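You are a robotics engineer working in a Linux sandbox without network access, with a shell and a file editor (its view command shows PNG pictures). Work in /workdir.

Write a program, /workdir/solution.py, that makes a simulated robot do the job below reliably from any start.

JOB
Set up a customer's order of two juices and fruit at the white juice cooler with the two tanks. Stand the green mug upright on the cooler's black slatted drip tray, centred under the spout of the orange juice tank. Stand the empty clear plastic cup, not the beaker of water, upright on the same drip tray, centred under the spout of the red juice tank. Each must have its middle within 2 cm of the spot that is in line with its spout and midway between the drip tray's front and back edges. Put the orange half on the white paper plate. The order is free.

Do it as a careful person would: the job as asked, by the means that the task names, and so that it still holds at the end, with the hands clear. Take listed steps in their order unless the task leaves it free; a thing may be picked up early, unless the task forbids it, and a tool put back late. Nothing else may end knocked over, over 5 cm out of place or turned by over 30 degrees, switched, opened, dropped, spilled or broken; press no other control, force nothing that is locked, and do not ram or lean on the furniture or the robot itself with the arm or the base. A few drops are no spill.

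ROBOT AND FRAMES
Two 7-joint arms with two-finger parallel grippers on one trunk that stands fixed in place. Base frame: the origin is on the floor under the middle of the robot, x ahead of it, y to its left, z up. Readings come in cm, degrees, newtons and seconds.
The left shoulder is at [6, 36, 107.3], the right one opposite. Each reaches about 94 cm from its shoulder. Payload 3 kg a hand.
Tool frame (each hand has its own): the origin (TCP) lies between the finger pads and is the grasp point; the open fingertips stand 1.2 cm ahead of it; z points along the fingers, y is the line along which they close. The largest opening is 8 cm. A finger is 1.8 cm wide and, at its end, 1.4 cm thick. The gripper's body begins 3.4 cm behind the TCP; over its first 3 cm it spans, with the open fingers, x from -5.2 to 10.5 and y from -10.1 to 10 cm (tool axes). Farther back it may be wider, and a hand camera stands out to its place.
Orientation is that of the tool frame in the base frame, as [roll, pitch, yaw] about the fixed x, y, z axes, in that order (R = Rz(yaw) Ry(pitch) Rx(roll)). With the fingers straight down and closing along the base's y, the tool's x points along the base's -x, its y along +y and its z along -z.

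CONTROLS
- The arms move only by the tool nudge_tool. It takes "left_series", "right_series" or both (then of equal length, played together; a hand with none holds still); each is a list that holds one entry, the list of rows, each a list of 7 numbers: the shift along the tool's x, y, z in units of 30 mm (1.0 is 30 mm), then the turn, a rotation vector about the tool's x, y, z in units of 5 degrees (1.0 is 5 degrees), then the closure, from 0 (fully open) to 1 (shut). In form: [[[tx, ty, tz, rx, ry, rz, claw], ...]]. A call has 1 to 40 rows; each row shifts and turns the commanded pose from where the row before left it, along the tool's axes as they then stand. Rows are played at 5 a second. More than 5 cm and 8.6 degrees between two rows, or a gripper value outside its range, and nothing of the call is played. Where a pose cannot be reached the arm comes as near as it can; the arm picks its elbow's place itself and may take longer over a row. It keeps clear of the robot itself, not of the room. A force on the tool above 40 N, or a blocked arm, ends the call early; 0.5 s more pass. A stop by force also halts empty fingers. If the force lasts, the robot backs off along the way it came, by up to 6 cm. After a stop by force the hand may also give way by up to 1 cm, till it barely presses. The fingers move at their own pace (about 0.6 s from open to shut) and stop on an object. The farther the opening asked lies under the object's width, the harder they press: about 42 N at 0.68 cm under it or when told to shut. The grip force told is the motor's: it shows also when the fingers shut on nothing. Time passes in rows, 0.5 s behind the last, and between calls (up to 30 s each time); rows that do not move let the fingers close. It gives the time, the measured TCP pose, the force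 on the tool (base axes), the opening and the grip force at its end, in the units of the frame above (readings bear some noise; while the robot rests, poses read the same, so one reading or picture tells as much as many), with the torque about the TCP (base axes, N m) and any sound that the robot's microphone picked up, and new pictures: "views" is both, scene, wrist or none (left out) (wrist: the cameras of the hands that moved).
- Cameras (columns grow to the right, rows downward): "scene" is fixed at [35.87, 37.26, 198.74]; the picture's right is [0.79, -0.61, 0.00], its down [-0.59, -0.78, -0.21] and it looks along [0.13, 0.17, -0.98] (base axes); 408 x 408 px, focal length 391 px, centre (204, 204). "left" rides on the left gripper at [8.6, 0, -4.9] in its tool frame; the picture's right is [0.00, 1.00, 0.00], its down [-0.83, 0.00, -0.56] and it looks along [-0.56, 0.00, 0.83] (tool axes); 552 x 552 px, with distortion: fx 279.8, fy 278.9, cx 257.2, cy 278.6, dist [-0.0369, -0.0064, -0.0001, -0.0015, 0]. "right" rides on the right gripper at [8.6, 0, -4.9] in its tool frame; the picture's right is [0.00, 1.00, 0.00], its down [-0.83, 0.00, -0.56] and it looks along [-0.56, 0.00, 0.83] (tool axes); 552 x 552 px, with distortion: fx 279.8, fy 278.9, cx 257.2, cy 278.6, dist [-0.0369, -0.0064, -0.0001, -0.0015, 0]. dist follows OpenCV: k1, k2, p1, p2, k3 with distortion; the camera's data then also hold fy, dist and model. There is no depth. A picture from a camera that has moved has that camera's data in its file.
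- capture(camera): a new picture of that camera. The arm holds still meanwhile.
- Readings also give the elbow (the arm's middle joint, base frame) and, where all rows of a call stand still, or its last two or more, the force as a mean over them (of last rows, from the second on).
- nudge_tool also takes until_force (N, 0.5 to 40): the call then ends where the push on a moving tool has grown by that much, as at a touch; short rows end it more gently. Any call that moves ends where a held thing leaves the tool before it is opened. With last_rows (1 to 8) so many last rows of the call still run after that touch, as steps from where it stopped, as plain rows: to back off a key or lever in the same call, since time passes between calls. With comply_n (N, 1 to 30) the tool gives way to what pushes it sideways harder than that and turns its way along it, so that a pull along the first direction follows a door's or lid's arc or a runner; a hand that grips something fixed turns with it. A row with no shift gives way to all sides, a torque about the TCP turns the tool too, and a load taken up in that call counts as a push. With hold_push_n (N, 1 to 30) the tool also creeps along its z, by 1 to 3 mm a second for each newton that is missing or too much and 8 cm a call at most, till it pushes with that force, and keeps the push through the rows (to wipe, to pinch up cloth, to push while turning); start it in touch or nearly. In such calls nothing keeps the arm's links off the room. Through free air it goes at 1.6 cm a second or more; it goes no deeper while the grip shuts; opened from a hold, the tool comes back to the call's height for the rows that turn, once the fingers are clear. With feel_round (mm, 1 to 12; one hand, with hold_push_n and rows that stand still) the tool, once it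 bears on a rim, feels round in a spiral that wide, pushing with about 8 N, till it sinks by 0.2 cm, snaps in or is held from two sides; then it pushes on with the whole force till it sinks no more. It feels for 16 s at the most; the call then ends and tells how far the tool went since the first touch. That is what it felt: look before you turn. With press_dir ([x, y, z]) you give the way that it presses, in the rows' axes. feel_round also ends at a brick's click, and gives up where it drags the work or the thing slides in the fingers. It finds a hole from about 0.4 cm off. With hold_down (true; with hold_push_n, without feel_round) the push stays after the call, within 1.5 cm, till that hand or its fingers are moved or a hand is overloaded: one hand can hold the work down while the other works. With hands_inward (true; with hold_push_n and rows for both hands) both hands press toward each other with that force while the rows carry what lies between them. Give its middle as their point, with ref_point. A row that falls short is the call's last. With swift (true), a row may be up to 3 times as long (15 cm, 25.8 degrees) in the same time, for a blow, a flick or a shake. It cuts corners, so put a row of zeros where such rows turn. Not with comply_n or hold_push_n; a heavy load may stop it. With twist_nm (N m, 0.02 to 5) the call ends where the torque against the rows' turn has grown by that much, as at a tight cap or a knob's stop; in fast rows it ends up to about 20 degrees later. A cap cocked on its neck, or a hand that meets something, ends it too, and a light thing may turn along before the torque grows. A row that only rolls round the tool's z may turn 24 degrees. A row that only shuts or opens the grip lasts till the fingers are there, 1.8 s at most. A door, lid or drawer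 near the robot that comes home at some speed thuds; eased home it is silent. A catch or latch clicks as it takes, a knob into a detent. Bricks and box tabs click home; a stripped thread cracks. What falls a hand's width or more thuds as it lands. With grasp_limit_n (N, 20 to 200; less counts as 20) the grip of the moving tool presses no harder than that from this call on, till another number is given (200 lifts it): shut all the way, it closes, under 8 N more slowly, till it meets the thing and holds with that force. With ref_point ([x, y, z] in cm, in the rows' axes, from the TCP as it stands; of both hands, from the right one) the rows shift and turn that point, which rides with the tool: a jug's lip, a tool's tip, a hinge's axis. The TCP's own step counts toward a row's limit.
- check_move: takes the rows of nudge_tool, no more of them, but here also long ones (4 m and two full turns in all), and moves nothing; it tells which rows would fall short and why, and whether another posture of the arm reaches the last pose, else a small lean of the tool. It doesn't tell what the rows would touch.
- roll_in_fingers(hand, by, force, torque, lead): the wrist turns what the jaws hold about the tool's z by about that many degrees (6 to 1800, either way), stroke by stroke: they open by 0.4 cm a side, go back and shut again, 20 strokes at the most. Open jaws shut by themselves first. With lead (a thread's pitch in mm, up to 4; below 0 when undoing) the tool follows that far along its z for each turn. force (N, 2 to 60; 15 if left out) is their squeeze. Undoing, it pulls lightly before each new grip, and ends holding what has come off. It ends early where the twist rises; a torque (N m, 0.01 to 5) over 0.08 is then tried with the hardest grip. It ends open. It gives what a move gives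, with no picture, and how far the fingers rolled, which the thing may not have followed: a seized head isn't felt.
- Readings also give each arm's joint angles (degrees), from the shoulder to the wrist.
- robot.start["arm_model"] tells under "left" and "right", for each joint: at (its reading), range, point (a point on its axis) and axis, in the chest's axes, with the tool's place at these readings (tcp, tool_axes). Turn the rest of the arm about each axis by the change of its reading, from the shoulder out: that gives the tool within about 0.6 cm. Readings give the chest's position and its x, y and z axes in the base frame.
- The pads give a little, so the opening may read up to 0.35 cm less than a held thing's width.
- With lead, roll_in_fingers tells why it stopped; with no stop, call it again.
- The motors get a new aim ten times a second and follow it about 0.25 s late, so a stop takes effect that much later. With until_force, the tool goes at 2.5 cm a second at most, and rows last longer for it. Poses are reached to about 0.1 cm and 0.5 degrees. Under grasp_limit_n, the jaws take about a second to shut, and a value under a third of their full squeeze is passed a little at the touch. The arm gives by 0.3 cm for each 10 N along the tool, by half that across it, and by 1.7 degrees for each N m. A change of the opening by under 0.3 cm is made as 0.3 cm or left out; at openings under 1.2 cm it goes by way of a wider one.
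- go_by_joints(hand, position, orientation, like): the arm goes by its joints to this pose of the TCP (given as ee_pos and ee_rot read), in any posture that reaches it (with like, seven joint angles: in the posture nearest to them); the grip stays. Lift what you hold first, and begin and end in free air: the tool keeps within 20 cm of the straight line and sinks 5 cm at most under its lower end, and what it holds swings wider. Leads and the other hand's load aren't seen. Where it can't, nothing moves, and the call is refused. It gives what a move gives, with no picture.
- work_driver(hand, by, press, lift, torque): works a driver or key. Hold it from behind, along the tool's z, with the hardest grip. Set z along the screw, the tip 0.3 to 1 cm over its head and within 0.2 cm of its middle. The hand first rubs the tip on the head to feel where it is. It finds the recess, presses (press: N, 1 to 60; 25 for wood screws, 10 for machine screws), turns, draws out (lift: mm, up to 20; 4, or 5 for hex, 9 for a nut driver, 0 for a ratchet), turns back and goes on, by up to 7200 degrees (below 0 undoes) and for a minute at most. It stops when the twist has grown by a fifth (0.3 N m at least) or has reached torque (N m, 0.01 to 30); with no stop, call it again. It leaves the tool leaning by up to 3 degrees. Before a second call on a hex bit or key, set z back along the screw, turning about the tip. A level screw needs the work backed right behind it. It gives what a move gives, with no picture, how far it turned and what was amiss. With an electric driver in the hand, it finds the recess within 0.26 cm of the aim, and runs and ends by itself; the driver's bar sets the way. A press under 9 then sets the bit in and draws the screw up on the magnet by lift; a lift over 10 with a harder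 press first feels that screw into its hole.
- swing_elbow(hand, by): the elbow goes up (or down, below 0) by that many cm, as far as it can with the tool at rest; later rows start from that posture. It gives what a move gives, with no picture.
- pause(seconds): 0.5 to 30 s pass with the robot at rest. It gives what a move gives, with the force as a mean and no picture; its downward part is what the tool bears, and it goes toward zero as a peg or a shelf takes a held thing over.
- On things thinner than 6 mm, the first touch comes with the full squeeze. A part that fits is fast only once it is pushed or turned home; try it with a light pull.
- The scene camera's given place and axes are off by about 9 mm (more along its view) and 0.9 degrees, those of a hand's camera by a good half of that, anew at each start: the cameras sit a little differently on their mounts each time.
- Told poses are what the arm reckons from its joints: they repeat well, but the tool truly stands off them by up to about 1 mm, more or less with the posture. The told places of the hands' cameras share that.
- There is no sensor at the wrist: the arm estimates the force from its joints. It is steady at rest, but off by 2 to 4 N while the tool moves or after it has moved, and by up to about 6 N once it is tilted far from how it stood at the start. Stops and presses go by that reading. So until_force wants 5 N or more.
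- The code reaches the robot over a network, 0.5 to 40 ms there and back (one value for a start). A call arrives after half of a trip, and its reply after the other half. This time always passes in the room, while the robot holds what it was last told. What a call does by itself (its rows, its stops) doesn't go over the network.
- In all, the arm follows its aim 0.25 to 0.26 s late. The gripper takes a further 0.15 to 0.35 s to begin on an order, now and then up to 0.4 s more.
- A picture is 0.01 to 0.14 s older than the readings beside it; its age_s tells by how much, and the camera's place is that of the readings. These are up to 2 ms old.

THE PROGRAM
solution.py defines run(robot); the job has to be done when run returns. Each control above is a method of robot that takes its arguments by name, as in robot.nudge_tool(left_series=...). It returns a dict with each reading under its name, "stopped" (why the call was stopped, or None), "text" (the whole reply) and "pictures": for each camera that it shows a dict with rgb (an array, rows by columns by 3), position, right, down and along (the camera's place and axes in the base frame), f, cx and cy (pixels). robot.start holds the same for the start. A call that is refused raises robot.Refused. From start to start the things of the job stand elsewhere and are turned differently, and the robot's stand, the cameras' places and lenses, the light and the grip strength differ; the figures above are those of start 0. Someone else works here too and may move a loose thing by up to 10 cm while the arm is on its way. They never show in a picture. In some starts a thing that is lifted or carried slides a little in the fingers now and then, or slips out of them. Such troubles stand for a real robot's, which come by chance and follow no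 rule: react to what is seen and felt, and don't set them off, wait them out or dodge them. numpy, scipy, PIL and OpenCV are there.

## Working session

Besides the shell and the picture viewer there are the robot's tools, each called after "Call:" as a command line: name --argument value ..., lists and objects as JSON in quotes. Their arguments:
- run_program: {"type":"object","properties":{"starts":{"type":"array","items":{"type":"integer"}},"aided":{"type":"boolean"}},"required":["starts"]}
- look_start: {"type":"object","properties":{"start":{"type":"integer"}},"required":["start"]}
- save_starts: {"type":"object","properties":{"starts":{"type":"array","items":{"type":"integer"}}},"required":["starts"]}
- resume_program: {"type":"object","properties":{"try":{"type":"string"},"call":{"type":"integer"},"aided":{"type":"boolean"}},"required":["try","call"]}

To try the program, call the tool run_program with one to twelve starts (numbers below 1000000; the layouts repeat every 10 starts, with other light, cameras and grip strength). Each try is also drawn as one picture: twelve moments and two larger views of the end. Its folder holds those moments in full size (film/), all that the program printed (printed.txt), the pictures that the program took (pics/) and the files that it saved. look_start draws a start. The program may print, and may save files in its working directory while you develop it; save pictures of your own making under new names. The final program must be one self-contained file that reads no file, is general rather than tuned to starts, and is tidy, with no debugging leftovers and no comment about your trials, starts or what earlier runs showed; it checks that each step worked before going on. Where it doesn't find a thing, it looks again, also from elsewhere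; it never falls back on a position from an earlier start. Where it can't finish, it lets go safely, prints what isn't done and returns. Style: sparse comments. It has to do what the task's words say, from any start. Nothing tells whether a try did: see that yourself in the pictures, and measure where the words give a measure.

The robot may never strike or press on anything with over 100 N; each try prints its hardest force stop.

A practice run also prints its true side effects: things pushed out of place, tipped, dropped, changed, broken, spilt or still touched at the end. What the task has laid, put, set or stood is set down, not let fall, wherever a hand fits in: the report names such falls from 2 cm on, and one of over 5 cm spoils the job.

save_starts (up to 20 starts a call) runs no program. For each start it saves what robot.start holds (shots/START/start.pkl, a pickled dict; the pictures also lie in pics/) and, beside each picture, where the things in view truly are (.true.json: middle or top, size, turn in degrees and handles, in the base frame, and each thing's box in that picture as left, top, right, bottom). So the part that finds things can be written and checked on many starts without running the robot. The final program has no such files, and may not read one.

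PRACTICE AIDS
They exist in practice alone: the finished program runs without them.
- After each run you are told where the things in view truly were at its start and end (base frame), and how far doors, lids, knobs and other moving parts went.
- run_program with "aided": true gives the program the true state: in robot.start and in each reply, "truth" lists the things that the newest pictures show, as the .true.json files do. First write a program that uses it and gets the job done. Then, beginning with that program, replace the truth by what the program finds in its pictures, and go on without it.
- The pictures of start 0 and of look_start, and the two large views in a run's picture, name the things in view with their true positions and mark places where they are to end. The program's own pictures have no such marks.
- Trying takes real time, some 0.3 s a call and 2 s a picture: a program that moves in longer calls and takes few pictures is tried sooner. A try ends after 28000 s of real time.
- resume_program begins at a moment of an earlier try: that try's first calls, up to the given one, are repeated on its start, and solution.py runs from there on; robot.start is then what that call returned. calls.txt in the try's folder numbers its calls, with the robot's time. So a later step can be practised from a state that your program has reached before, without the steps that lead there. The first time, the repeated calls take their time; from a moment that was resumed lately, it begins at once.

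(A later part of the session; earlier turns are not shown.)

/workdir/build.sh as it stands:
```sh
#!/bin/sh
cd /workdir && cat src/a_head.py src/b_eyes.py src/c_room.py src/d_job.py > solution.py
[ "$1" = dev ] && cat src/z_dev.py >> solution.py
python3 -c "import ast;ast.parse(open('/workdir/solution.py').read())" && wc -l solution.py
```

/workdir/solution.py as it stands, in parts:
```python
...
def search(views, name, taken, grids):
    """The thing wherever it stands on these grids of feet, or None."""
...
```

```bash
cd /workdir && cat src/d_job.py | head -300
```

```text
# ---------------------------------------------------------------- choosing grips

Style = namedtuple("Style", "tilt cost side camera_on_top short", defaults=(0, False, 0.0))
WALL_STYLES = [Style(tilt, cost, side) for tilt, cost in ((30, 0), (22, 0.4), (38, 0.8), (46, 2.5)) for side in (1, -1)]
DOME_STYLES = [Style(0, 0.0), Style(18, 0.3)]
DOME_STYLES += [Style(tilt, cost, camera_on_top=True) for tilt, cost in ((25, 0.6), (38, 0.9), (46, 1.3))]
DOME_STYLES += [Style(46, cost, camera_on_top=True, short=short) for short, cost in ((0.7, 3.5), (1.3, 6), (1.9, 9))]
PINCH_DEPTH = 1.6
PINCH_RADIUS = {"cup": 3.3, "mug": 3.5}
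APPROACH_OPENING = {"cup": 3.6, "mug": 3.6, "orange": MAX_OPENING}
GRIP_FORCE = {"cup": 20, "mug": 200, "orange": 20}
JUST_ABOVE = 4.5 * UP
LIFTS = (2.4, 3.4, 6.0)


def grip_pose(thing, heading, style):
    """Vessels are pinched by their wall, the orange is taken across its base, at full stretch short of its middle."""
    if thing.name == "orange":
        tilt = np.radians(style.tilt)
        return Pose(thing.foot + (0.2 + 1.2 * np.cos(tilt) + 0.9 * np.sin(tilt)) * UP - style.short * toward(heading),
                    attitude(heading, style.tilt, camera_on_top=style.camera_on_top))
    wall = style.side * PINCH_RADIUS[thing.name] * toward(heading + 90.0)
    return Pose(thing.foot + wall + (thing.kind.height - PINCH_DEPTH) * UP,
                attitude(heading, style.tilt, -style.side * CUP_TAPER * (thing.name == "cup")))


def detours(start, end):
    """Lines from start to end with heights to carry at; short, low ones that stay over the counter come first."""
    def cost(choice):
        line, lift = choice
        overhang = np.maximum(COUNTER_EDGE + 3 - line[:, 0], 0).sum()
        return np.linalg.norm(np.diff(line, axis=0), axis=1).sum() + 10 * overhang + 6 * lift

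    middle, sideways = (start + end) / 2, toward(np.arange(0.0, 360, 90))[:, :2]
    lanes = end[0] - np.array([0, 3, 6, 10.5, 14.5])
    lines = []
    for lead in [[start], *([start, start + 4 * way] for way in sideways)]:
        bends = [[], *([middle + far * way] for far in (5, 10) for way in sideways)]
        bends += [[(lane, y), (lane, end[1])] for lane in lanes for y in (lead[-1][1], middle[1])]
        lines += [np.array([*lead, *bend, end]) for bend in bends]
    return sorted(itertools.product(lines, LIFTS), key=cost)


class Plan(namedtuple("Plan", "arm thing spot style heading last_heading")):
    @property
    def landed(self):
        """The thing at its spot. The mug's axis and the middle of its outline straddle the spot."""
        if self.thing.handle is None:
            return Thing(self.thing.name, self.spot)
        mug = Thing("mug", self.spot, self.thing.handle + self.last_heading - self.heading)
        return mug._replace(foot=self.spot - (mug.middle - mug.foot) / 2)

    @property
    def lowered(self):
        """The held thing as it would stand straight under the hand."""
        foot = self.arm.pose.out(self.pick.into(self.thing.foot))
        foot[2] = ground_at(foot)
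        return self.thing._replace(foot=foot)

    @property
    def grip(self):
        return self.thing.name, self.arm, self.style.side, self.style.camera_on_top, self.heading

    @property
    def ending(self):
        return self.thing.name, self.arm, self.style.side, self.style.camera_on_top, self.last_heading

    @property
    def pick(self):
        return grip_pose(self.thing, self.heading, self.style)

    @property
    def place(self):
        return grip_pose(self.landed, self.last_heading, self.style)

    @property
    def hover(self):
        pick = self.pick
        if self.thing.name == "orange":
            return pick.moved(3 * UP - 10 * pick.R[:, 2])
        if self.thing.foot[2] > TRAY_Z - 1:
            return pick.moved(7.5 * UP - 6 * toward(self.heading))
        return pick.moved(11 * UP - 2 * toward(self.heading))

    @property
    def descent(self):
        return [self.pick.moved(JUST_ABOVE), self.pick]

    @property
    def leaving(self):
        return [self.place, self.place.moved(JUST_ABOVE), self.place.moved(JUST_ABOVE + (-8, 0, 2))]

    @property
    def opening(self):
        return APPROACH_OPENING[self.thing.name]

    def carry_along(self, line, lift):
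        """The hand's poses for a load that follows the line `lift` over what lies under it; None if it isn't clear."""
        room, name, foot = self.arm.job.room, self.thing.name, self.thing.foot
        marks = np.r_[0, np.cumsum(np.linalg.norm(np.diff(line, axis=0), axis=1))] + 1e-6 * np.arange(len(line))
        gone = np.linspace(0, marks[-1], 2 + int(marks[-1] / 1.5))
        turn = (self.last_heading - self.heading) / marks[-1]
        xs, ys = (np.interp(gone, marks, column) for column in line.T)
        frames = [Pose(np.array([x, y, 0]), about_z(turn * far)) for x, y, far in zip(xs, ys, gone)]
        load = placed(frames, self.thing.points() - foot)
        ground = (ground_at(load, 2.0) - load[..., 2]).max(axis=1)
        ground[[0, -1]] = np.maximum(ground[[0, -1]], (foot[2], self.spot[2]))
        heights = (ground - 2 * np.abs(gone - gone[:, None])).max(axis=1) + lift

        def enough(gaps):
            return (gaps > np.minimum(1.0, np.minimum(gaps[0] + gone / 4, gaps[-1] + gone[::-1] / 4) - 0.15)).all()

        sag = 0.0 if name == "orange" else 1.2
        if not enough(room.distance(load + (heights - sag)[:, None, None] * UP, [name]).min(axis=1)):
            return None
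        way = [frame.at(z=z).then(self.pick.moved(-foot)) for frame, z in zip(frames, heights)]
        gaps = room.hand_gaps(way, HELD_WIDTH[name][1] - 0.8, [name])
        return way if gaps.min() > 0.3 and enough(gaps) and min(map(self.arm.ease, way)) > 0 else None

    def carry(self):
        choices = detours(self.thing.foot[:2], self.landed.foot[:2])
        return next(filter(None, itertools.starmap(self.carry_along, choices)), None)

    def aloft(self, pose):
        """Whether the load is well above anything that it could stand on, with the hand at this pose."""
        foot = pose.out(self.pick.into(self.thing.foot))
        return foot[2] > ground_at(foot, -2.5) + 3.7


def scored_plans(arm, thing, spot):
    """Grips that can take the thing and set it down at the spot, as (cost, plan)."""
    room, skip = arm.job.room, [thing.name]
    headings = np.arange(-90.0, 91, 7.5 if thing.name == "orange" or room.slack else 15)
    for style in DOME_STYLES if thing.name == "orange" else WALL_STYLES:
        at_spot = {}
        for heading in headings:
            plan = Plan(arm, thing, spot, style, heading, heading)
            if thing.handle is not None and angle_between(thing.handle, heading + 90 * style.side) < 60:
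                continue
            ease = min(arm.ease(plan.pick), arm.ease(plan.hover))
            gap = ease > 0 and room.hand_gaps([plan.hover, *plan.descent], plan.opening, skip).min()
            if gap < 0.3:
                continue
            for last_heading in headings[np.abs(headings - heading) <= 60]:
                plan = plan._replace(last_heading=last_heading)
                if last_heading not in at_spot:
                    gaps = room.hand_gaps([plan.place, plan.place.moved(JUST_ABOVE)], plan.opening, skip + ["plate"])
                    at_spot[last_heading] = arm.ease(plan.place), gaps.min()
                last_ease, last_gap = at_spot[last_heading]
                if last_ease > 0 and last_gap > 0.5:
                    last_gap = min(last_gap, room.distance(plan.landed.points() + 3 * UP, skip + ["plate"]).min())
                if last_ease > 0 and last_gap > 0.5:
                    roomy = 2 * np.log(min(gap, 4.0) * min(last_gap, 2.0))
                    easy = np.log((min(ease, 8) + 0.3) * (min(last_ease, 8) + 0.3))
                    yield style.cost + 0.006 * (abs(last_heading - heading) + abs(last_heading)) - roomy - easy, plan


Righting = namedtuple("Righting", "arm grip way_in turning place")


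def scored_rightings(arm, fallen):
    """Ways to pinch the fallen mug's wall and turn it upright, as (cost, righting)."""
    room, mug, lying, lift = arm.job.room, Thing("mug", np.zeros(3)), tipped(*fallen), 1.5 * UP

    def least_gap(poses):
        return room.hand_gaps(poses, APPROACH_OPENING["mug"], ["mug"]).min() if min(map(arm.ease, poses)) > 0 else 0.0

    courses = []
    for change in lattice((0, 4), (0, 5), (0, -40, 40, -80, 80), [-fallen[3]]).reshape(-1, 4):
        frames = [tipped(*(fallen + part * change)).moved(part * lift) for part in np.linspace(0, 1, 10)]
        if frames[-1].p[0] > COUNTER_EDGE + 4 and room.distance(placed(frames[4:], mug.points()), ["mug"]).min() > 0.3:
            courses.append((np.abs(change[:3]) @ (0.1, 0.1, 0.01), frames))
    for wall, side, tilt in itertools.product(range(90, 271, 15), (1, -1), (-40, -20, 0, 20, 35, 46)):
        grip = grip_pose(mug, wall - 90 * side, Style(tilt, 0, side))
        pick = lying.then(grip)
        entry = pick.moved(1.5 * lying.R[:, 2] - 3 * pick.R[:, 2])
        way_in = [entry.moved(4 * UP - 4 * pick.R[:, 2]), entry, pick]
        gap_in = least_gap(way_in)
        for cost, frames in courses if gap_in > 0.3 else ():
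            turning = [frame.then(grip) for frame in frames]
            gap = min(gap_in, least_gap(turning[1::2]), 3.0)
            if gap > 0.3:
                cost += abs(tilt) / 30 - 2 * np.log(gap) - np.log(min(8, arm.ease(pick), arm.ease(turning[-1])) + 0.3)
                yield cost, Righting(arm, (wall // 45, side), way_in, turning, turning[-1].moved(-lift))


def viewpoint(target, heading, tilt, distance):
    """A pose from which the hand's camera has the target clear of the fingers."""
    axes, slant = attitude(heading, tilt), np.radians(tilt + 23)
    camera = target + distance * (np.cos(slant) * UP - np.sin(slant) * toward(heading))
    return Pose(camera - axes @ CAMERA_AT, axes)


# ---------------------------------------------------------------- the job

ORDER = {"cup": "red", "mug": "orange", "orange": None}
SURVEYS = ([(6, 34, -15), (28, 50, 20), (14, 68, 0), (28, 62, -30)],
           [(4, 34, -50), (4, 44, 30), (0, 0, 0), (38, 58, 0), (8, 88, 15)])
TOLERANCE = {"cup": 1.2, "mug": 1.55, "orange": 4.0}


class Job:
    def __init__(self, robot):
        self.robot = robot
        self.state = robot.start
        self.site = Pose(np.zeros(3), np.eye(3))
        self.room = Room()
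        self.things = self.room.things
        self.grips, self.setbacks, self.rightings = [], [], []
        self.given_up = set()
        self.arms = [Arm(self, hand) for hand in HANDS]

    def look(self, target, heading, tilts, distance):
        """Takes a hand's camera to about this view of the target; None if neither gets there."""
        options = []
        for arm, turn, tilt, scale in itertools.product(self.arms, (0, -15, 15, -30, 30, -45, 45), tilts, (1, 0.85)):
            pose = viewpoint(np.array(target, float), heading + turn, tilt, distance * scale)
            ease = arm.ease(pose)
            if ease > 1 and self.room.hand_gaps([pose], arm.reading("width"))[0] > 3:
                cost = abs(turn) / 15 + tilts.index(tilt) + 5 * (1 - scale) + 1.5 * arm.parked - 0.3 * min(ease, 10)
                options.append((cost, arm, pose))
        for _, arm, pose in sorted(options, key=lambda option: option[0])[:24]:
            arm.other.park()
            way = arm.route(pose)
            if way:
                arm.go(way, within=3.0)
                return arm.view()
        return None

    def shift_frame(self, frame, views):
        self.site = self.site.then(frame)
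        for view in views:
            view.camera = frame.relative(view.camera)

    def find_cooler(self):
        """Takes up the cooler's frame, and gives the hand cameras' views that it took on the way."""
        pictures = self.robot.start["pictures"]
        for turn in (35.0, -70.0, None):
            views = [arm.view(pictures.get(arm.hand)) for arm in self.arms]
            scene = pictures.get("scene") or self.robot.capture(camera="scene")["pictures"]["scene"]
            rough = find_tray([View(scene, self.site), *views])
            if rough or turn is None:
                break
            pictures = {}
            for arm in self.arms:
                arm.move([Pose(arm.pose.p + (-7, 0, 3), about_z(turn) @ arm.pose.R)], step=4.0)
        if rough:
            self.shift_frame(rough, views)
            for heading, distance in ((0, 38), (15, 46), (-15, 46)):
                front = self.look((2, 0, 96), heading, (30, 20, 40), distance)
                found = front and fit_cooler(front)
                if found:
                    frame, self.room.spouts = found
                    self.shift_frame(frame, [*views, front])
                    return [*views, front]
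        raise Trouble("the juice cooler was not found")

    def survey(self, earlier=()):
        """Looks over the counter for the things that are not known, and for what else stands there."""
        views = []
        for stations in SURVEYS:
            views += filter(None, [self.look((x, y, COUNTER_Z), turn, (0, 15, 30), 45) for x, y, turn in stations])
            grids = [COUNTER_GRID] if earlier and stations is SURVEYS[0] else [COUNTER_GRID, TRAY_GRID]
            for name in ("plate", "orange", "mug", "cup"):
                found = name not in self.things and search([*earlier, *views], name, self.room.others(name), grids)
                if found:
                    self.things[name] = found
            if all(name in self.things for name in ("plate", *ORDER)):
                break
        if earlier:
            self.room.note_glasses(views)
        for view in views:
            self.room.carve(view)

    def update(self, name, view, reach=12.0):
        """Notes where the view shows the thing, and tells by how much that differs; None if it doesn't show."""
        known = self.things[name]
        seen = view and pinpoint(view, known, reach, self.room.others(name))
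        if not seen:
            return None
        self.things[name] = seen
        return np.linalg.norm(seen.foot - known.foot)

    def look_for(self, name):
        """Finds a thing anew: near where it should be, or else anywhere. A fallen mug is stood up again."""
        if name in self.given_up:
            return
        views = []
        for heading, distance in ((0, 28), (25, 40), (-25, 40)) if name in self.things else ():
            foot = self.things[name].foot
            view = self.look(foot + 3 * UP, heading, (30, 20, 40) if foot[2] > TRAY_Z - 1 else (10, 25, 0), distance)
            if self.update(name, view) is not None and not self.things[name].guessed:
                return
            views += [view] if view else []
        fallen = fallen_mug(views, foot) if name == "mug" and views else None
        if fallen is None:
            self.things.pop(name, None)
            self.survey()
```

```bash
cd /workdir && cat src/d_job.py | tail -n +301; awk 'length>120' src/[a-d]_*.py; python3 -m pyflakes --version 2>&1 | head -1
```

```text
            return
        self.things[name] = Thing(name, np.r_[fallen[:2], ground_at(fallen)], fallen[2], guessed=True)
        righting, way = self.choose_righting(fallen)
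        if righting:
            print("Standing the fallen mug up.")
            self.stand_up(righting, way)
            self.look_for(name)
        else:
            print("The mug has fallen over and could not be stood up.")
            self.given_up.add(name)

    def choose_righting(self, fallen):
        """The best righting that an arm can follow and the way to it, or None for both."""
        choices = [(cost + 2 * self.rightings.count(righting.grip), righting) for arm in self.arms
                   for cost, righting in (scored_rightings(arm, fallen) if len(self.rightings) < 4 else ())]
        for _, righting in sorted(choices, key=lambda choice: choice[0])[:30]:
            arm, rest = righting.arm, [*righting.way_in, *righting.turning, righting.place.moved(JUST_ABOVE)]
            for way in arm.clear_ways(rest[0], APPROACH_OPENING["mug"]):
                if arm.room_along(way + rest) > 1.5 * FOREARM_ROOM:
                    arm.other.park()
                    if arm.can_follow(way + rest):
                        return righting, way
        return None, None

    def stand_up(self, righting, way):
        arm, way_out = righting.arm, righting.way_in[1::-1]
        self.rightings.append(righting.grip)
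        arm.set_opening(APPROACH_OPENING["mug"])
        arm.go(way)
        arm.move(righting.way_in[1:], step=0.7, until_force=8)
        if arm.arrived(righting.way_in[-1], 0.7):
            arm.set_opening(0.0, grasp_limit_n=GRIP_FORCE["mug"])
        if arm.holds("mug"):
            arm.travel(righting.turning, 1.5, until_force=20)
            self.lower(arm, arm.pose.at(z=righting.place.p[2]))
            way_out = [arm.pose.moved(JUST_ABOVE)]
        arm.set_opening(APPROACH_OPENING["mug"])
        arm.move(way_out, step=1.0)

    def spot_for(self, name):
        if name == "orange":
            return self.things["plate"].foot + PLATE_FLOOR * UP
        return np.array([0.0, self.room.spouts[ORDER[name]], TRAY_Z])

    def knows(self, name):
        return name in self.things.keys() - self.given_up and (name != "orange" or "plate" in self.things)

    def miss(self, name):
        """How far the thing stands from its spot."""
        if not self.knows(name):
            return np.inf
        thing, spot = self.things[name], self.spot_for(name)
        return max(np.linalg.norm(point - spot) for point in (thing.foot, thing.middle))

    def served(self, name):
        return self.miss(name) < TOLERANCE[name]

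    def choose(self, name, afresh=True):
        """The best plan that an arm can follow from where it is, and the way to its hover pose."""
        order = itertools.count()
        queue = [(cost + self.grips.count(plan.grip) + 3 * self.setbacks.count(plan.ending), next(order), plan, [], [])
                 for arm in self.arms for cost, plan in scored_plans(arm, self.things[name], self.spot_for(name))]
        heapq.heapify(queue)
        tried = []
        while queue:
            cost, _, plan, way, rest = heapq.heappop(queue)
            arm = plan.arm
            if way:
                arm.other.park()
                if arm.can_follow(way + rest):
                    return plan, way
            elif tried.count(plan.grip) < 3 and len(tried) < 60:
                tried.append(plan.grip)
                carry = plan.carry()
                for way in arm.clear_ways(plan.hover, plan.opening) if carry else ():
                    rest = [*plan.descent, *carry[:-1:1 + len(carry) // 16], carry[-1], *plan.leaving]
                    gap = min(arm.room_along(way + rest), AMPLE_ROOM)
                    if gap > 1.5 * FOREARM_ROOM:
                        heapq.heappush(queue, (cost + 3 * np.log(AMPLE_ROOM / gap), next(order), plan, way, rest))
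                    if gap == AMPLE_ROOM:
                        break
        if all(arm.parked for arm in self.arms) or not afresh:
            raise Blocked(f"there is no clear way to move the {name}")
        for arm in self.arms:
            arm.park()
        return self.choose(name, afresh=False)

    def approach(self, name):
        """Brings a hand just above the thing, and gives a plan that fits where it is now; None if it needn't move."""
        doubted = False
        for _ in range(6):
            plan, way = self.choose(name)
            arm = plan.arm
            arm.set_opening(plan.opening)
            arm.go(way)
            moved = self.update(name, arm.view())
            if moved is None:
                raise Trouble(f"the {name} is not where it was")
            if self.things[name].guessed:
                raise Trouble("the mug's handle does not show")
            if self.served(name):
                return None
            plan = plan._replace(thing=self.things[name])
            if moved > 1.0 or not plan.carry():
                doubted = False
                continue
            self.grips.append(plan.grip)
            arm.go(plan.descent[:1], step=1.0, until_force=9)
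            seen = pinpoint(arm.view(), plan.thing, 2.0, ())
            if doubted or seen and np.linalg.norm(seen.foot - plan.thing.foot) < 1.3:
                return plan
            doubted = True
            arm.go([plan.hover])
        raise Trouble(f"the {name} does not stay put")

    def pick_up(self, plan):
        arm, name = plan.arm, plan.thing.name
        stopped = arm.move([plan.pick], step=0.5, until_force=8)
        if not arm.arrived(plan.pick, 0.5 if stopped else 0.9):
            self.let_go(plan)
            raise Trouble(f"the fingers did not get down to the {name}")
        arm.set_opening(0.0, grasp_limit_n=GRIP_FORCE[name])
        if not arm.holds(name):
            self.let_go(plan)
            raise Trouble(f"the grip missed the {name}")

    def let_go(self, plan):
        plan.arm.set_opening(plan.opening)
        plan.arm.move([plan.arm.pose.moved(JUST_ABOVE)], step=1.0)

    def carry(self, plan, way):
        """Follows the way with the load, and feels its way wherever that is close over the counter or the tray."""
        arm, name, gripped = plan.arm, plan.thing.name, plan.arm.reading("width")
        stopped = arm.move(way[:1], 1.0)
        for aloft, poses in itertools.groupby(way[1:], plan.aloft):
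            if not stopped and arm.holds(name) and arm.reading("width") < 0.75 * gripped and not plan.aloft(arm.pose):
                self.set_down(plan)
                raise Trouble(f"the {name} is sliding out of the fingers")
            stopped = stopped or arm.travel(list(poses), 2.0, **({} if aloft else {"until_force": 10}))
        if not arm.holds(name) or "left the tool" in (stopped or ""):
            self.things[name] = plan.lowered
            arm.move([arm.pose.moved(2 * UP)], step=1.0)
            self.let_go(plan)
            raise Trouble(f"the {name} slipped out of the fingers")
        if stopped or not arm.arrived(way[-1], 1.0):
            self.take_back(plan, way)
            raise Trouble(f"the {name} could not be carried through ({stopped or 'out of reach'})")

    def take_back(self, plan, way):
        """Takes the load back along the way it came and sets it down."""
        self.setbacks.append(plan.ending)
        passed = np.argmin([np.linalg.norm(pose.p - plan.arm.pose.p) for pose in way])
        plan.arm.travel(way[max(passed - 1, 0)::-1], 1.5)
        self.set_down(plan)

    def set_down(self, plan):
        thing = self.things[plan.thing.name] = plan.lowered
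        self.lower(plan.arm, plan.arm.pose.at(z=plan.pick.p[2] - plan.thing.foot[2] + thing.foot[2]))
        self.let_go(plan)

    def follow_plate(self, plan, way):
        """With the orange over its spot: goes after the plate if that has been moved meanwhile."""
        for _ in range(3):
            view = plan.arm.view()
            view.free *= view.beside(plan.arm.pose.out(plan.pick.into(plan.thing.points())), 4)
            if (self.update("plate", view) or 0.0) < 2.0:
                break
            onward = plan._replace(thing=plan.landed, spot=self.spot_for("orange"), heading=plan.last_heading)
            further = onward.carry()
            if not further or plan.arm.room_along([*further, onward.place]) < 1.5 * FOREARM_ROOM:
                break
            plan, way = onward, further
            self.carry(plan, way)
        return plan, way

    @staticmethod
    def lower(arm, pose):
        """Lowers the load until it bears on something, and tells how far above the pose that is."""
        for _ in range(4):
            before = arm.pose.p[2]
            stopped = arm.travel([pose.moved(-0.7 * UP)], 0.25, until_force=5)
            if not stopped or "blocked" in stopped or not pose.p[2] + 0.4 < arm.pose.p[2] < before - 0.3:
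                break
        return arm.pose.p[2] - pose.p[2]

    def transfer(self, name):
        plan = self.approach(name)
        if not plan:
            return
        way = plan.carry()
        self.pick_up(plan)
        self.carry(plan, way)
        if name == "orange":
            plan, way = self.follow_plate(plan, way)
        if self.lower(plan.arm, plan.place) > 2.0:
            self.take_back(plan, way)
            raise Trouble(f"the {name} could not be lowered to its spot")
        self.let_go(plan)
        self.things[name] = plan.landed
        if self.update(name, plan.arm.view(), 5.0) is None:
            raise Trouble(f"the {name} does not show where it was put")

    def serve(self, name):
        if any(thing.guessed for thing in self.things.values()):
            self.look_for("mug")
        for _ in range(4):
            if not self.knows(name) or self.served(name):
                return
            try:
                self.transfer(name)
            except Blocked as trouble:
                print(f"Putting off the {name}: {trouble}.")
                self.look_for(name)
                self.room.slack = min(self.room.slack + 0.5, 1.5)
                return
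            except Trouble as trouble:
                print(f"Looking again: {trouble}.")
                self.look_for(name)

    def confirm(self, names, tilts):
        """Checks in one view that these things still are where they were seen last."""
        feet = [self.things[name].foot for name in names if name in self.things]
        view = feet and self.look(np.mean(feet, axis=0) + 3 * UP, 0, tilts, 32)
        for name in names:
            seen = view and name in self.things and pinpoint(view, self.things[name], 3.0, ())
            if not seen or seen.guessed or np.linalg.norm(seen.foot - self.things[name].foot) > 1.0:
                self.look_for(name)

    def work(self):
        self.survey(self.find_cooler())
        for _ in range(5):
            try:
                for name in ORDER:
                    self.serve(name)
                self.confirm(("plate", "orange"), (10, 25, 0))
                self.confirm(("mug", "cup"), (30, 20, 40))
            except Trouble as trouble:
                print(f"Starting over: {trouble}.")
                continue
            if all(map(self.served, ORDER.keys() - self.given_up)):
                break

    def finish(self):
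        for arm in self.arms if self.room.spouts else ():
            try:
                arm.park()
            except Trouble as trouble:
                print(f"Could not draw back: {trouble}.")
        for name, juice in ORDER.items():
            place = f"under the {juice} juice's spout" if juice else "on the plate"
            done = self.miss(name) < max(TOLERANCE[name], 2.0)
            print(f"Done: the {name} is {place}." if done else f"Not done: the {name} is not {place}.")


def run(robot):
    job = Job(robot)
    try:
        job.work()
    except Trouble as trouble:
        print(f"Giving up: {trouble}.")
    job.finish()
python3.13: No module named pyflakes
```

```bash
cd /workdir && ./build.sh && python3 - <<'E'
import ast,re,collections
s=open('solution.py').read()
t=ast.parse(s)
names=set()
for n in ast.walk(t):
    if isinstance(n,(ast.FunctionDef,ast.ClassDef)): names.add(n.name)
for n in t.body:
    if isinstance(n,ast.Assign):
        for x in ast.walk(n):
            if isinstance(x,ast.Name) and isinstance(x.ctx,ast.Store): names.add(x.id)
    if isinstance(n,(ast.Import,ast.ImportFrom)):
        for a in n.names: names.add((a.asname or a.name).split('.')[0])
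print([n for n in names if len(re.findall(r'\b'+re.escape(n)+r'\b',s))<2])
print([l for l in s.splitlines() if re.search(r'open\(|pickle|truth|imwrite|\.save\(|sleep',l)])
E
md5sum solution.py; cp solution.py final_v6.py; rm -rf src_v6; cp -r src src_v6
```

```text
1577 solution.py
[]
[]
b4c7d891b2d4a89b88e584ab29273536  solution.py
```

Call:
run_program --starts '[230,231,232,233,234,235,236,237,238,239]'

```text
start 230: the program ran to its end; ended at 192 s after 103 calls; force stops 0; side effects: none; picture: runs/028_start230/film.png
truly, at the start (base frame, cm): mug middle [53.8, 70.5, 84.7], turned -45.0 degrees; left juice cooler drip tray top [62.6, 45.6, 84.2], turned -45.0 degrees; clear drink cup middle [52.2, 55.2, 84.8], turned 37.0 degrees; right juice cooler drip tray top [76.7, 31.5, 84.2], turned -45.0 degrees; orange half middle [40.9, 103.0, 81.7], turned -91.0 degrees; paper plate middle [25.7, 87.3, 80.9], turned -85.0 degrees; left juice cooler paddle middle [65.4, 48.5, 103.6], turned to -0.0 degrees (shut 0.0, open 22.0); right juice cooler paddle middle [79.6, 34.3, 103.6], turned to -0.0 degrees (shut 0.0, open 22.0)
truly, at the end (base frame, cm): mug middle [63.2, 45.7, 88.9], turned -26.0 degrees; left juice cooler drip tray top [62.6, 45.6, 84.2], turned -45.0 degrees; clear drink cup middle [77.0, 31.8, 89.0], turned 51.0 degrees; right juice cooler drip tray top [76.7, 31.5, 84.2], turned -45.0 degrees; paper plate middle [25.7, 87.3, 80.9], turned -85.0 degrees; left juice cooler paddle middle [65.4, 48.5, 103.6], turned to -0.0 degrees (shut 0.0, open 22.0)
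truly, parts that move: left juice cooler paddle turns from 0 (shut) to 22 (open) degrees: -0 at the start, -0 to -0 on the way, -0 at the end; right juice cooler paddle turns from 0 (shut) to 22 (open) degrees: -0 at the start, -0 to -0 on the way, -0 at the end; kettle lid turns from 0 (shut) to 82 (open) degrees: -0 at the start, -0 to -0 on the way, -0 at the end; kettle switch turns from 0 (shut) to 14 (open) degrees: 0 at the start, 0 to 0 on the way, 0 at the end; bun steamer power switch turns from -24 (shut) to 24 (open) degrees: -24 at the start, -24 to -24 on the way, -24 at the end; bun steamer door turns from 0 (shut) to 110 (open) degrees: 0 at the start, 0 to 0 on the way, 0 at the end
Looking again: the orange slipped out of the fingers.
Done: the cup is under the red juice's spout.
Done: the mug is under the orange juice's spout.
Done: the orange is on the plate.

start 231: the program ran to its end; ended at 220 s after 106 calls; force stops 0; side effects: none; picture: runs/028_start231/film.png
truly, at the start (base frame, cm): mug middle [57.0, 23.4, 84.7], turned -90.0 degrees; left juice cooler drip tray top [61.5, -22.0, 84.2], turned -90.0 degrees; clear drink cup middle [59.1, -0.7, 84.8], turned -81.0 degrees; right juice cooler drip tray top [61.5, -42.0, 84.2], turned -90.0 degrees; orange half middle [91.9, 34.5, 81.7], turned -134.0 degrees; paper plate middle [79.9, 15.7, 80.9], turned -12.0 degrees; left juice cooler paddle middle [65.6, -22.0, 103.6], turned to -0.0 degrees (shut 0.0, open 22.0); right juice cooler paddle middle [65.6, -42.0, 103.6], turned to -0.0 degrees (shut 0.0, open 22.0)
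truly, at the end (base frame, cm): mug middle [62.0, -22.6, 88.9], turned -89.0 degrees; left juice cooler drip tray top [61.5, -22.0, 84.2], turned -90.0 degrees; clear drink cup middle [61.7, -42.2, 89.0], turned -81.0 degrees; right juice cooler drip tray top [61.5, -42.0, 84.2], turned -90.0 degrees; orange half middle [80.1, 15.9, 82.1], turned -149.0 degrees; paper plate middle [79.9, 15.7, 80.9], turned -12.0 degrees; right juice cooler paddle middle [65.6, -42.0, 103.6], turned to -0.0 degrees (shut 0.0, open 22.0)
truly, parts that move: left juice cooler paddle turns from 0 (shut) to 22 (open) degrees: -0 at the start, -0 to -0 on the way, -0 at the end; right juice cooler paddle turns from 0 (shut) to 22 (open) degrees: -0 at the start, -0 to -0 on the way, -0 at the end; kettle switch turns from 0 (shut) to 14 (open) degrees: 0 at the start, 0 to 0 on the way, 0 at the end; kettle lid turns from 0 (shut) to 82 (open) degrees: -0 at the start, -0 to -0 on the way, -0 at the end; bun steamer power switch turns from -24 (shut) to 24 (open) degrees: -24 at the start, -24 to -24 on the way, -24 at the end; bun steamer door turns from 0 (shut) to 110 (open) degrees: 0 at the start, 0 to 0 on the way, 0 at the end
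Done: the cup is under the red juice's spout.
Done: the mug is under the orange juice's spout.
Done: the orange is on the plate.

start 232: the program ran to its end; ended at 175 s after 87 calls; force stops 0; side effects: none; picture: runs/028_start232/film.png
truly, at the start (base frame, cm): mug middle [49.1, 71.9, 84.7], turned -45.0 degrees; left juice cooler drip tray top [62.6, 45.6, 84.2], turned -45.0 degrees; clear drink cup middle [49.5, 52.2, 84.8], turned 43.0 degrees; right juice cooler drip tray top [76.7, 31.5, 84.2], turned -45.0 degrees; orange half middle [42.3, 103.5, 81.7], turned 167.0 degrees; paper plate middle [18.5, 94.9, 80.9], turned 88.0 degrees
truly, at the end (base frame, cm): mug middle [63.5, 45.4, 88.9], turned -30.0 degrees; left juice cooler drip tray top [62.6, 45.6, 84.2], turned -45.0 degrees; clear drink cup middle [76.9, 31.4, 89.0], turned 42.0 degrees; right juice cooler drip tray top [76.7, 31.5, 84.2], turned -45.0 degrees; orange half middle [18.1, 94.8, 82.1], turned 166.0 degrees; paper plate middle [18.5, 94.9, 80.9], turned 88.0 degrees; left juice cooler paddle middle [65.4, 48.5, 103.6], turned to -0.0 degrees (shut 0.0, open 22.0)
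truly, parts that move: left juice cooler paddle turns from 0 (shut) to 22 (open) degrees: -0 at the start, -0 to -0 on the way, -0 at the end; right juice cooler paddle turns from 0 (shut) to 22 (open) degrees: -0 at the start, -0 to -0 on the way, -0 at the end; kettle lid turns from 0 (shut) to 82 (open) degrees: -0 at the start, -0 to -0 on the way, -0 at the end; kettle switch turns from 0 (shut) to 14 (open) degrees: 0 at the start, 0 to 0 on the way, 0 at the end; bun steamer power switch turns from -24 (shut) to 24 (open) degrees: -24 at the start, -24 to -24 on the way, -24 at the end; bun steamer door turns from 0 (shut) to 110 (open) degrees: 0 at the start, 0 to 0 on the way, 0 at the end
Done: the cup is under the red juice's spout.
Done: the mug is under the orange juice's spout.
Done: the orange is on the plate.

start 233: the program ran to its end; ended at 210 s after 110 calls; force stops 1, the hardest at 43 N; side effects: tea mug tipped; picture: runs/028_start233/film.png
truly, at the start (base frame, cm): mug middle [83.6, 3.3, 84.7], turned -90.0 degrees; left juice cooler drip tray top [71.5, -17.0, 84.2], turned -90.0 degrees; clear drink cup middle [68.0, 12.1, 84.8], turned 11.0 degrees; right juice cooler drip tray top [71.5, -37.0, 84.2], turned -90.0 degrees; orange half middle [90.2, 16.2, 81.7], turned -12.0 degrees; paper plate middle [75.4, 43.8, 80.9], turned 73.0 degrees; left juice cooler paddle middle [75.6, -17.0, 103.6], turned to -0.0 degrees (shut 0.0, open 22.0); right juice cooler paddle middle [75.6, -37.0, 103.6], turned to -0.0 degrees (shut 0.0, open 22.0)
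truly, at the end (base frame, cm): mug middle [78.4, 1.2, 83.1], turned -46.0 degrees; left juice cooler drip tray top [71.5, -17.0, 84.2], turned -90.0 degrees; clear drink cup middle [71.6, -37.0, 89.0], turned 13.0 degrees; right juice cooler drip tray top [71.5, -37.0, 84.2], turned -90.0 degrees; orange half middle [75.2, 44.0, 82.1], turned -12.0 degrees; paper plate middle [75.4, 43.8, 80.9], turned 73.0 degrees
truly, parts that move: left juice cooler paddle turns from 0 (shut) to 22 (open) degrees: -0 at the start, -0 to -0 on the way, -0 at the end; right juice cooler paddle turns from 0 (shut) to 22 (open) degrees: -0 at the start, -0 to -0 on the way, -0 at the end; kettle switch turns from 0 (shut) to 14 (open) degrees: 0 at the start, 0 to 0 on the way, 0 at the end; kettle lid turns from 0 (shut) to 82 (open) degrees: -0 at the start, -0 to -0 on the way, -0 at the end; bun steamer power switch turns from -24 (shut) to 24 (open) degrees: -24 at the start, -24 to -24 on the way, -24 at the end; bun steamer door turns from 0 (shut) to 110 (open) degrees: 0 at the start, 0 to 0 on the way, 0 at the end
Looking again: the mug slipped out of the fingers.
The mug has fallen over and could not be stood up.
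Done: the cup is under the red juice's spout.
Not done: the mug is not under the orange juice's spout.
Done: the orange is on the plate.

start 234: the program ran to its end; ended at 251 s after 131 calls; force stops 0; side effects: none; picture: runs/028_start234/film.png
truly, at the start (base frame, cm): mug middle [67.5, -11.2, 84.7], turned -90.0 degrees; left juice cooler drip tray top [56.5, -27.0, 84.2], turned -90.0 degrees; clear drink cup middle [55.7, -10.6, 84.8], turned 88.0 degrees; right juice cooler drip tray top [56.5, -47.0, 84.2], turned -90.0 degrees; orange half middle [89.1, 18.7, 81.7], turned -17.0 degrees; paper plate middle [60.5, 14.3, 80.9], turned 173.0 degrees; left juice cooler paddle middle [60.5, -27.0, 103.6], turned to -0.0 degrees (shut 0.0, open 22.0); right juice cooler paddle middle [60.5, -47.0, 103.6], turned to -0.0 degrees (shut 0.0, open 22.0); kettle lid middle [97.1, 3.5, 101.5], turned to -0.0 degrees (shut 0.0, open 82.0); kettle switch middle [87.3, -1.7, 83.8], turned to 0.0 degrees (shut 0.0, open 14.0); teaspoon middle [81.0, -7.0, 80.7], turned -180.0 degrees; kettle middle [97.0, 0.7, 91.4], turned -90.0 degrees; kettle base middle [97.0, 3.8, 81.1], turned -90.0 degrees
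truly, at the end (base frame, cm): mug middle [56.2, -27.8, 88.9], turned -64.0 degrees; left juice cooler drip tray top [56.5, -27.0, 84.2], turned -90.0 degrees; clear drink cup middle [56.3, -46.9, 89.0], turned 83.0 degrees; right juice cooler drip tray top [56.5, -47.0, 84.2], turned -90.0 degrees; orange half middle [60.0, 14.2, 82.1], turned -18.0 degrees; paper plate middle [60.5, 14.3, 80.9], turned 173.0 degrees; right juice cooler paddle middle [60.5, -47.0, 103.6], turned to -0.0 degrees (shut 0.0, open 22.0); sponge middle [58.0, 65.0, 81.6]
truly, parts that move: left juice cooler paddle turns from 0 (shut) to 22 (open) degrees: -0 at the start, -0 to -0 on the way, -0 at the end; right juice cooler paddle turns from 0 (shut) to 22 (open) degrees: -0 at the start, -0 to -0 on the way, -0 at the end; kettle lid turns from 0 (shut) to 82 (open) degrees: -0 at the start, -0 to -0 on the way, -0 at the end; kettle switch turns from 0 (shut) to 14 (open) degrees: 0 at the start, 0 to 0 on the way, 0 at the end; bun steamer door turns from 0 (shut) to 110 (open) degrees: 0 at the start, 0 to 0 on the way, 0 at the end; bun steamer power switch turns from -24 (shut) to 24 (open) degrees: -24 at the start, -24 to -24 on the way, -24 at the end
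Done: the cup is under the red juice's spout.
Done: the mug is under the orange juice's spout.
Done: the orange is on the plate.

start 235: the program ran to its end; ended at 198 s after 100 calls; force stops 0; side effects: none; picture: runs/028_start235/film.png
truly, at the start (base frame, cm): mug middle [59.8, 13.0, 84.7], turned -90.0 degrees; left juice cooler drip tray top [56.5, -17.0, 84.2], turned -90.0 degrees; clear drink cup middle [55.4, -2.0, 84.8], turned -103.0 degrees; right juice cooler drip tray top [56.5, -37.0, 84.2], turned -90.0 degrees; orange half middle [94.7, 28.6, 81.7], turned 113.0 degrees; paper plate middle [64.3, 47.7, 80.9], turned 129.0 degrees; left juice cooler paddle middle [60.6, -17.0, 103.6], turned to -0.0 degrees (shut 0.0, open 22.0); right juice cooler paddle middle [60.6, -37.0, 103.6], turned to -0.0 degrees (shut 0.0, open 22.0); kettle lid middle [97.0, 13.5, 101.5], turned to -0.0 degrees (shut 0.0, open 82.0); kettle switch middle [87.3, 8.3, 83.8], turned to 0.0 degrees (shut 0.0, open 14.0); teaspoon middle [81.0, 3.0, 80.7], turned -180.0 degrees; kettle middle [97.0, 10.7, 91.4], turned -90.0 degrees
truly, at the end (base frame, cm): mug middle [56.8, -17.5, 88.9], turned -73.0 degrees; left juice cooler drip tray top [56.5, -17.0, 84.2], turned -90.0 degrees; clear drink cup middle [56.7, -36.9, 89.0], turned -102.0 degrees; right juice cooler drip tray top [56.5, -37.0, 84.2], turned -90.0 degrees; orange half middle [63.7, 48.4, 82.1], turned 123.0 degrees; paper plate middle [64.3, 47.7, 80.9], turned 129.0 degrees; right juice cooler paddle middle [60.6, -37.0, 103.6], turned to -0.0 degrees (shut 0.0, open 22.0)
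truly, parts that move: left juice cooler paddle turns from 0 (shut) to 22 (open) degrees: -0 at the start, -0 to -0 on the way, -0 at the end; right juice cooler paddle turns from 0 (shut) to 22 (open) degrees: -0 at the start, -0 to -0 on the way, -0 at the end; kettle lid turns from 0 (shut) to 82 (open) degrees: -0 at the start, -0 to -0 on the way, -0 at the end; kettle switch turns from 0 (shut) to 14 (open) degrees: 0 at the start, 0 to 0 on the way, 0 at the end; bun steamer power switch turns from -24 (shut) to 24 (open) degrees: -24 at the start, -24 to -24 on the way, -24 at the end; bun steamer door turns from 0 (shut) to 110 (open) degrees: 0 at the start, 0 to 0 on the way, 0 at the end
Done: the cup is under the red juice's spout.
Done: the mug is under the orange juice's spout.
Done: the orange is on the plate.

start 236: the program ran to its end; ended at 204 s after 98 calls; force stops 0; side effects: none; picture: runs/028_start236/film.png
truly, at the start (base frame, cm): mug middle [67.9, 17.1, 84.7], turned -90.0 degrees; left juice cooler drip tray top [56.5, -17.0, 84.2], turned -90.0 degrees; clear drink cup middle [64.8, 1.2, 84.8], turned -176.0 degrees; right juice cooler drip tray top [56.5, -37.0, 84.2], turned -90.0 degrees; orange half middle [83.4, 29.0, 81.7], turned -15.0 degrees; paper plate middle [60.9, 39.5, 80.9], turned 104.0 degrees; left juice cooler paddle middle [60.5, -17.0, 103.6], turned to -0.0 degrees (shut 0.0, open 22.0); right juice cooler paddle middle [60.5, -37.0, 103.6], turned to -0.0 degrees (shut 0.0, open 22.0)
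truly, at the end (base frame, cm): mug middle [56.8, -17.4, 88.9], turned -72.0 degrees; left juice cooler drip tray top [56.5, -17.0, 84.2], turned -90.0 degrees; clear drink cup middle [56.8, -37.2, 89.0], turned -133.0 degrees; right juice cooler drip tray top [56.5, -37.0, 84.2], turned -90.0 degrees; orange half middle [60.5, 39.8, 82.1], turned -14.0 degrees; paper plate middle [60.9, 39.5, 80.9], turned 104.0 degrees; right juice cooler paddle middle [60.5, -37.0, 103.6], turned to -0.0 degrees (shut 0.0, open 22.0)
truly, parts that move: left juice cooler paddle turns from 0 (shut) to 22 (open) degrees: -0 at the start, -0 to -0 on the way, -0 at the end; right juice cooler paddle turns from 0 (shut) to 22 (open) degrees: -0 at the start, -0 to -0 on the way, -0 at the end; kettle switch turns from 0 (shut) to 14 (open) degrees: 0 at the start, 0 to 0 on the way, 0 at the end; kettle lid turns from 0 (shut) to 82 (open) degrees: -0 at the start, -0 to -0 on the way, -0 at the end; bun steamer power switch turns from -24 (shut) to 24 (open) degrees: -24 at the start, -24 to -24 on the way, -24 at the end; bun steamer door turns from 0 (shut) to 110 (open) degrees: 0 at the start, 0 to 0 on the way, 0 at the end
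Done: the cup is under the red juice's spout.
Done: the mug is under the orange juice's spout.
Done: the orange is on the plate.

start 237: the program ran to its end; ended at 233 s after 147 calls; force stops 0; side effects: none; picture: runs/028_start237/film.png
truly, at the start (base frame, cm): mug middle [42.1, 6.4, 84.7], turned -90.0 degrees; left juice cooler drip tray top [46.5, -27.0, 84.2], turned -90.0 degrees; clear drink cup middle [45.8, -11.7, 84.8], turned 173.0 degrees; right juice cooler drip tray top [46.5, -47.0, 84.2], turned -90.0 degrees; orange half middle [73.3, 24.0, 81.7], turned 27.0 degrees; paper plate middle [57.7, 41.7, 80.9], turned 98.0 degrees; left juice cooler paddle middle [50.6, -27.0, 103.6], turned to -0.0 degrees (shut 0.0, open 22.0); kettle lid middle [87.1, 3.5, 101.5], turned to -0.0 degrees (shut 0.0, open 82.0); teaspoon middle [71.0, -7.0, 80.7], turned -180.0 degrees; water beaker middle [90.0, 32.0, 86.0], turned -90.0 degrees; kettle switch middle [77.3, -1.7, 83.8], turned to 0.0 degrees (shut 0.0, open 14.0); kettle middle [87.0, 0.7, 91.4], turned -90.0 degrees
truly, at the end (base frame, cm): mug middle [46.9, -27.6, 88.9], turned -74.0 degrees; left juice cooler drip tray top [46.5, -27.0, 84.2], turned -90.0 degrees; clear drink cup middle [46.7, -46.9, 89.0], turned 169.0 degrees; right juice cooler drip tray top [46.5, -47.0, 84.2], turned -90.0 degrees; orange half middle [57.3, 42.0, 82.1], turned -27.0 degrees; paper plate middle [57.7, 41.7, 80.9], turned 98.0 degrees; right juice cooler paddle middle [50.6, -47.0, 103.6], turned to -0.0 degrees (shut 0.0, open 22.0); sponge middle [48.0, 65.0, 81.6]; bun steamer door middle [69.9, 69.3, 94.9], turned to 0.0 degrees (shut 0.0, open 110.0)
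truly, parts that move: left juice cooler paddle turns from 0 (shut) to 22 (open) degrees: -0 at the start, -0 to -0 on the way, -0 at the end; kettle lid turns from 0 (shut) to 82 (open) degrees: -0 at the start, -0 to -0 on the way, -0 at the end; kettle switch turns from 0 (shut) to 14 (open) degrees: 0 at the start, 0 to 0 on the way, 0 at the end; bun steamer door turns from 0 (shut) to 110 (open) degrees: 0 at the start, 0 to 0 on the way, 0 at the end; bun steamer power switch turns from -24 (shut) to 24 (open) degrees: -24 at the start, -24 to -24 on the way, -24 at the end; right juice cooler paddle turns from 0 (shut) to 22 (open) degrees: -0 at the start, -0 to -0 on the way, -0 at the end
Done: the cup is under the red juice's spout.
Done: the mug is under the orange juice's spout.
Done: the orange is on the plate.

start 238: the program ran to its end; ended at 222 s after 113 calls; force stops 0; side effects: none; picture: runs/028_start238/film.png
truly, at the start (base frame, cm): mug middle [83.7, 14.3, 84.7], turned -90.0 degrees; left juice cooler drip tray top [71.5, -12.0, 84.2], turned -90.0 degrees; clear drink cup middle [73.4, 14.9, 84.8], turned -84.0 degrees; right juice cooler drip tray top [71.5, -32.0, 84.2], turned -90.0 degrees; orange half middle [70.1, 31.4, 81.7], turned 32.0 degrees; paper plate middle [76.1, 51.9, 80.9], turned -48.0 degrees; left juice cooler paddle middle [75.5, -12.0, 103.6], turned to -0.0 degrees (shut 0.0, open 22.0)
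truly, at the end (base frame, cm): mug middle [71.8, -12.7, 88.9], turned -72.0 degrees; left juice cooler drip tray top [71.5, -12.0, 84.2], turned -90.0 degrees; clear drink cup middle [71.7, -32.1, 89.0], turned -89.0 degrees; right juice cooler drip tray top [71.5, -32.0, 84.2], turned -90.0 degrees; orange half middle [76.2, 52.1, 82.1], turned 36.0 degrees; paper plate middle [76.1, 51.9, 80.9], turned -48.0 degrees
truly, parts that move: left juice cooler paddle turns from 0 (shut) to 22 (open) degrees: -0 at the start, -0 to -0 on the way, -0 at the end; right juice cooler paddle turns from 0 (shut) to 22 (open) degrees: -0 at the start, -0 to -0 on the way, -0 at the end; kettle switch turns from 0 (shut) to 14 (open) degrees: 0 at the start, 0 to 0 on the way, 0 at the end; kettle lid turns from 0 (shut) to 82 (open) degrees: -0 at the start, -0 to -0 on the way, -0 at the end; bun steamer power switch turns from -24 (shut) to 24 (open) degrees: -24 at the start, -24 to -24 on the way, -24 at the end; bun steamer door turns from 0 (shut) to 110 (open) degrees: 0 at the start, 0 to 0 on the way, 0 at the end
Done: the cup is under the red juice's spout.
Done: the mug is under the orange juice's spout.
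Done: the orange is on the plate.

start 239: the program ran to its end; ended at 220 s after 116 calls; force stops 0; side effects: none; picture: runs/028_start239/film.png
truly, at the start (base frame, cm): mug middle [68.8, 29.1, 84.7], turned -90.0 degrees; left juice cooler drip tray top [66.5, -12.0, 84.2], turned -90.0 degrees; clear drink cup middle [68.7, 3.1, 84.8], turned 11.0 degrees; right juice cooler drip tray top [66.5, -32.0, 84.2], turned -90.0 degrees; orange half middle [90.5, 45.5, 81.7], turned -124.0 degrees; paper plate middle [75.1, 48.6, 80.9], turned -88.0 degrees; left juice cooler paddle middle [70.6, -12.0, 103.6], turned to -0.0 degrees (shut 0.0, open 22.0)
truly, at the end (base frame, cm): mug middle [67.1, -13.0, 88.9], turned -62.0 degrees; left juice cooler drip tray top [66.5, -12.0, 84.2], turned -90.0 degrees; clear drink cup middle [66.7, -32.0, 89.0], turned 27.0 degrees; right juice cooler drip tray top [66.5, -32.0, 84.2], turned -90.0 degrees; orange half middle [74.3, 49.2, 82.1], turned -154.0 degrees; paper plate middle [75.1, 48.6, 80.9], turned -88.0 degrees
truly, parts that move: left juice cooler paddle turns from 0 (shut) to 22 (open) degrees: -0 at the start, -0 to -0 on the way, -0 at the end; right juice cooler paddle turns from 0 (shut) to 22 (open) degrees: -0 at the start, -0 to -0 on the way, -0 at the end; kettle lid turns from 0 (shut) to 82 (open) degrees: -0 at the start, -0 to -0 on the way, -0 at the end; kettle switch turns from 0 (shut) to 14 (open) degrees: 0 at the start, 0 to 0 on the way, 0 at the end; bun steamer power switch turns from -24 (shut) to 24 (open) degrees: -24 at the start, -24 to -24 on the way, -24 at the end; bun steamer door turns from 0 (shut) to 110 (open) degrees: 0 at the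 start, 0 to 0 on the way, 0 at the end
Done: the cup is under the red juice's spout.
Done: the mug is under the orange juice's spout.
Done: the orange is on the plate.
```

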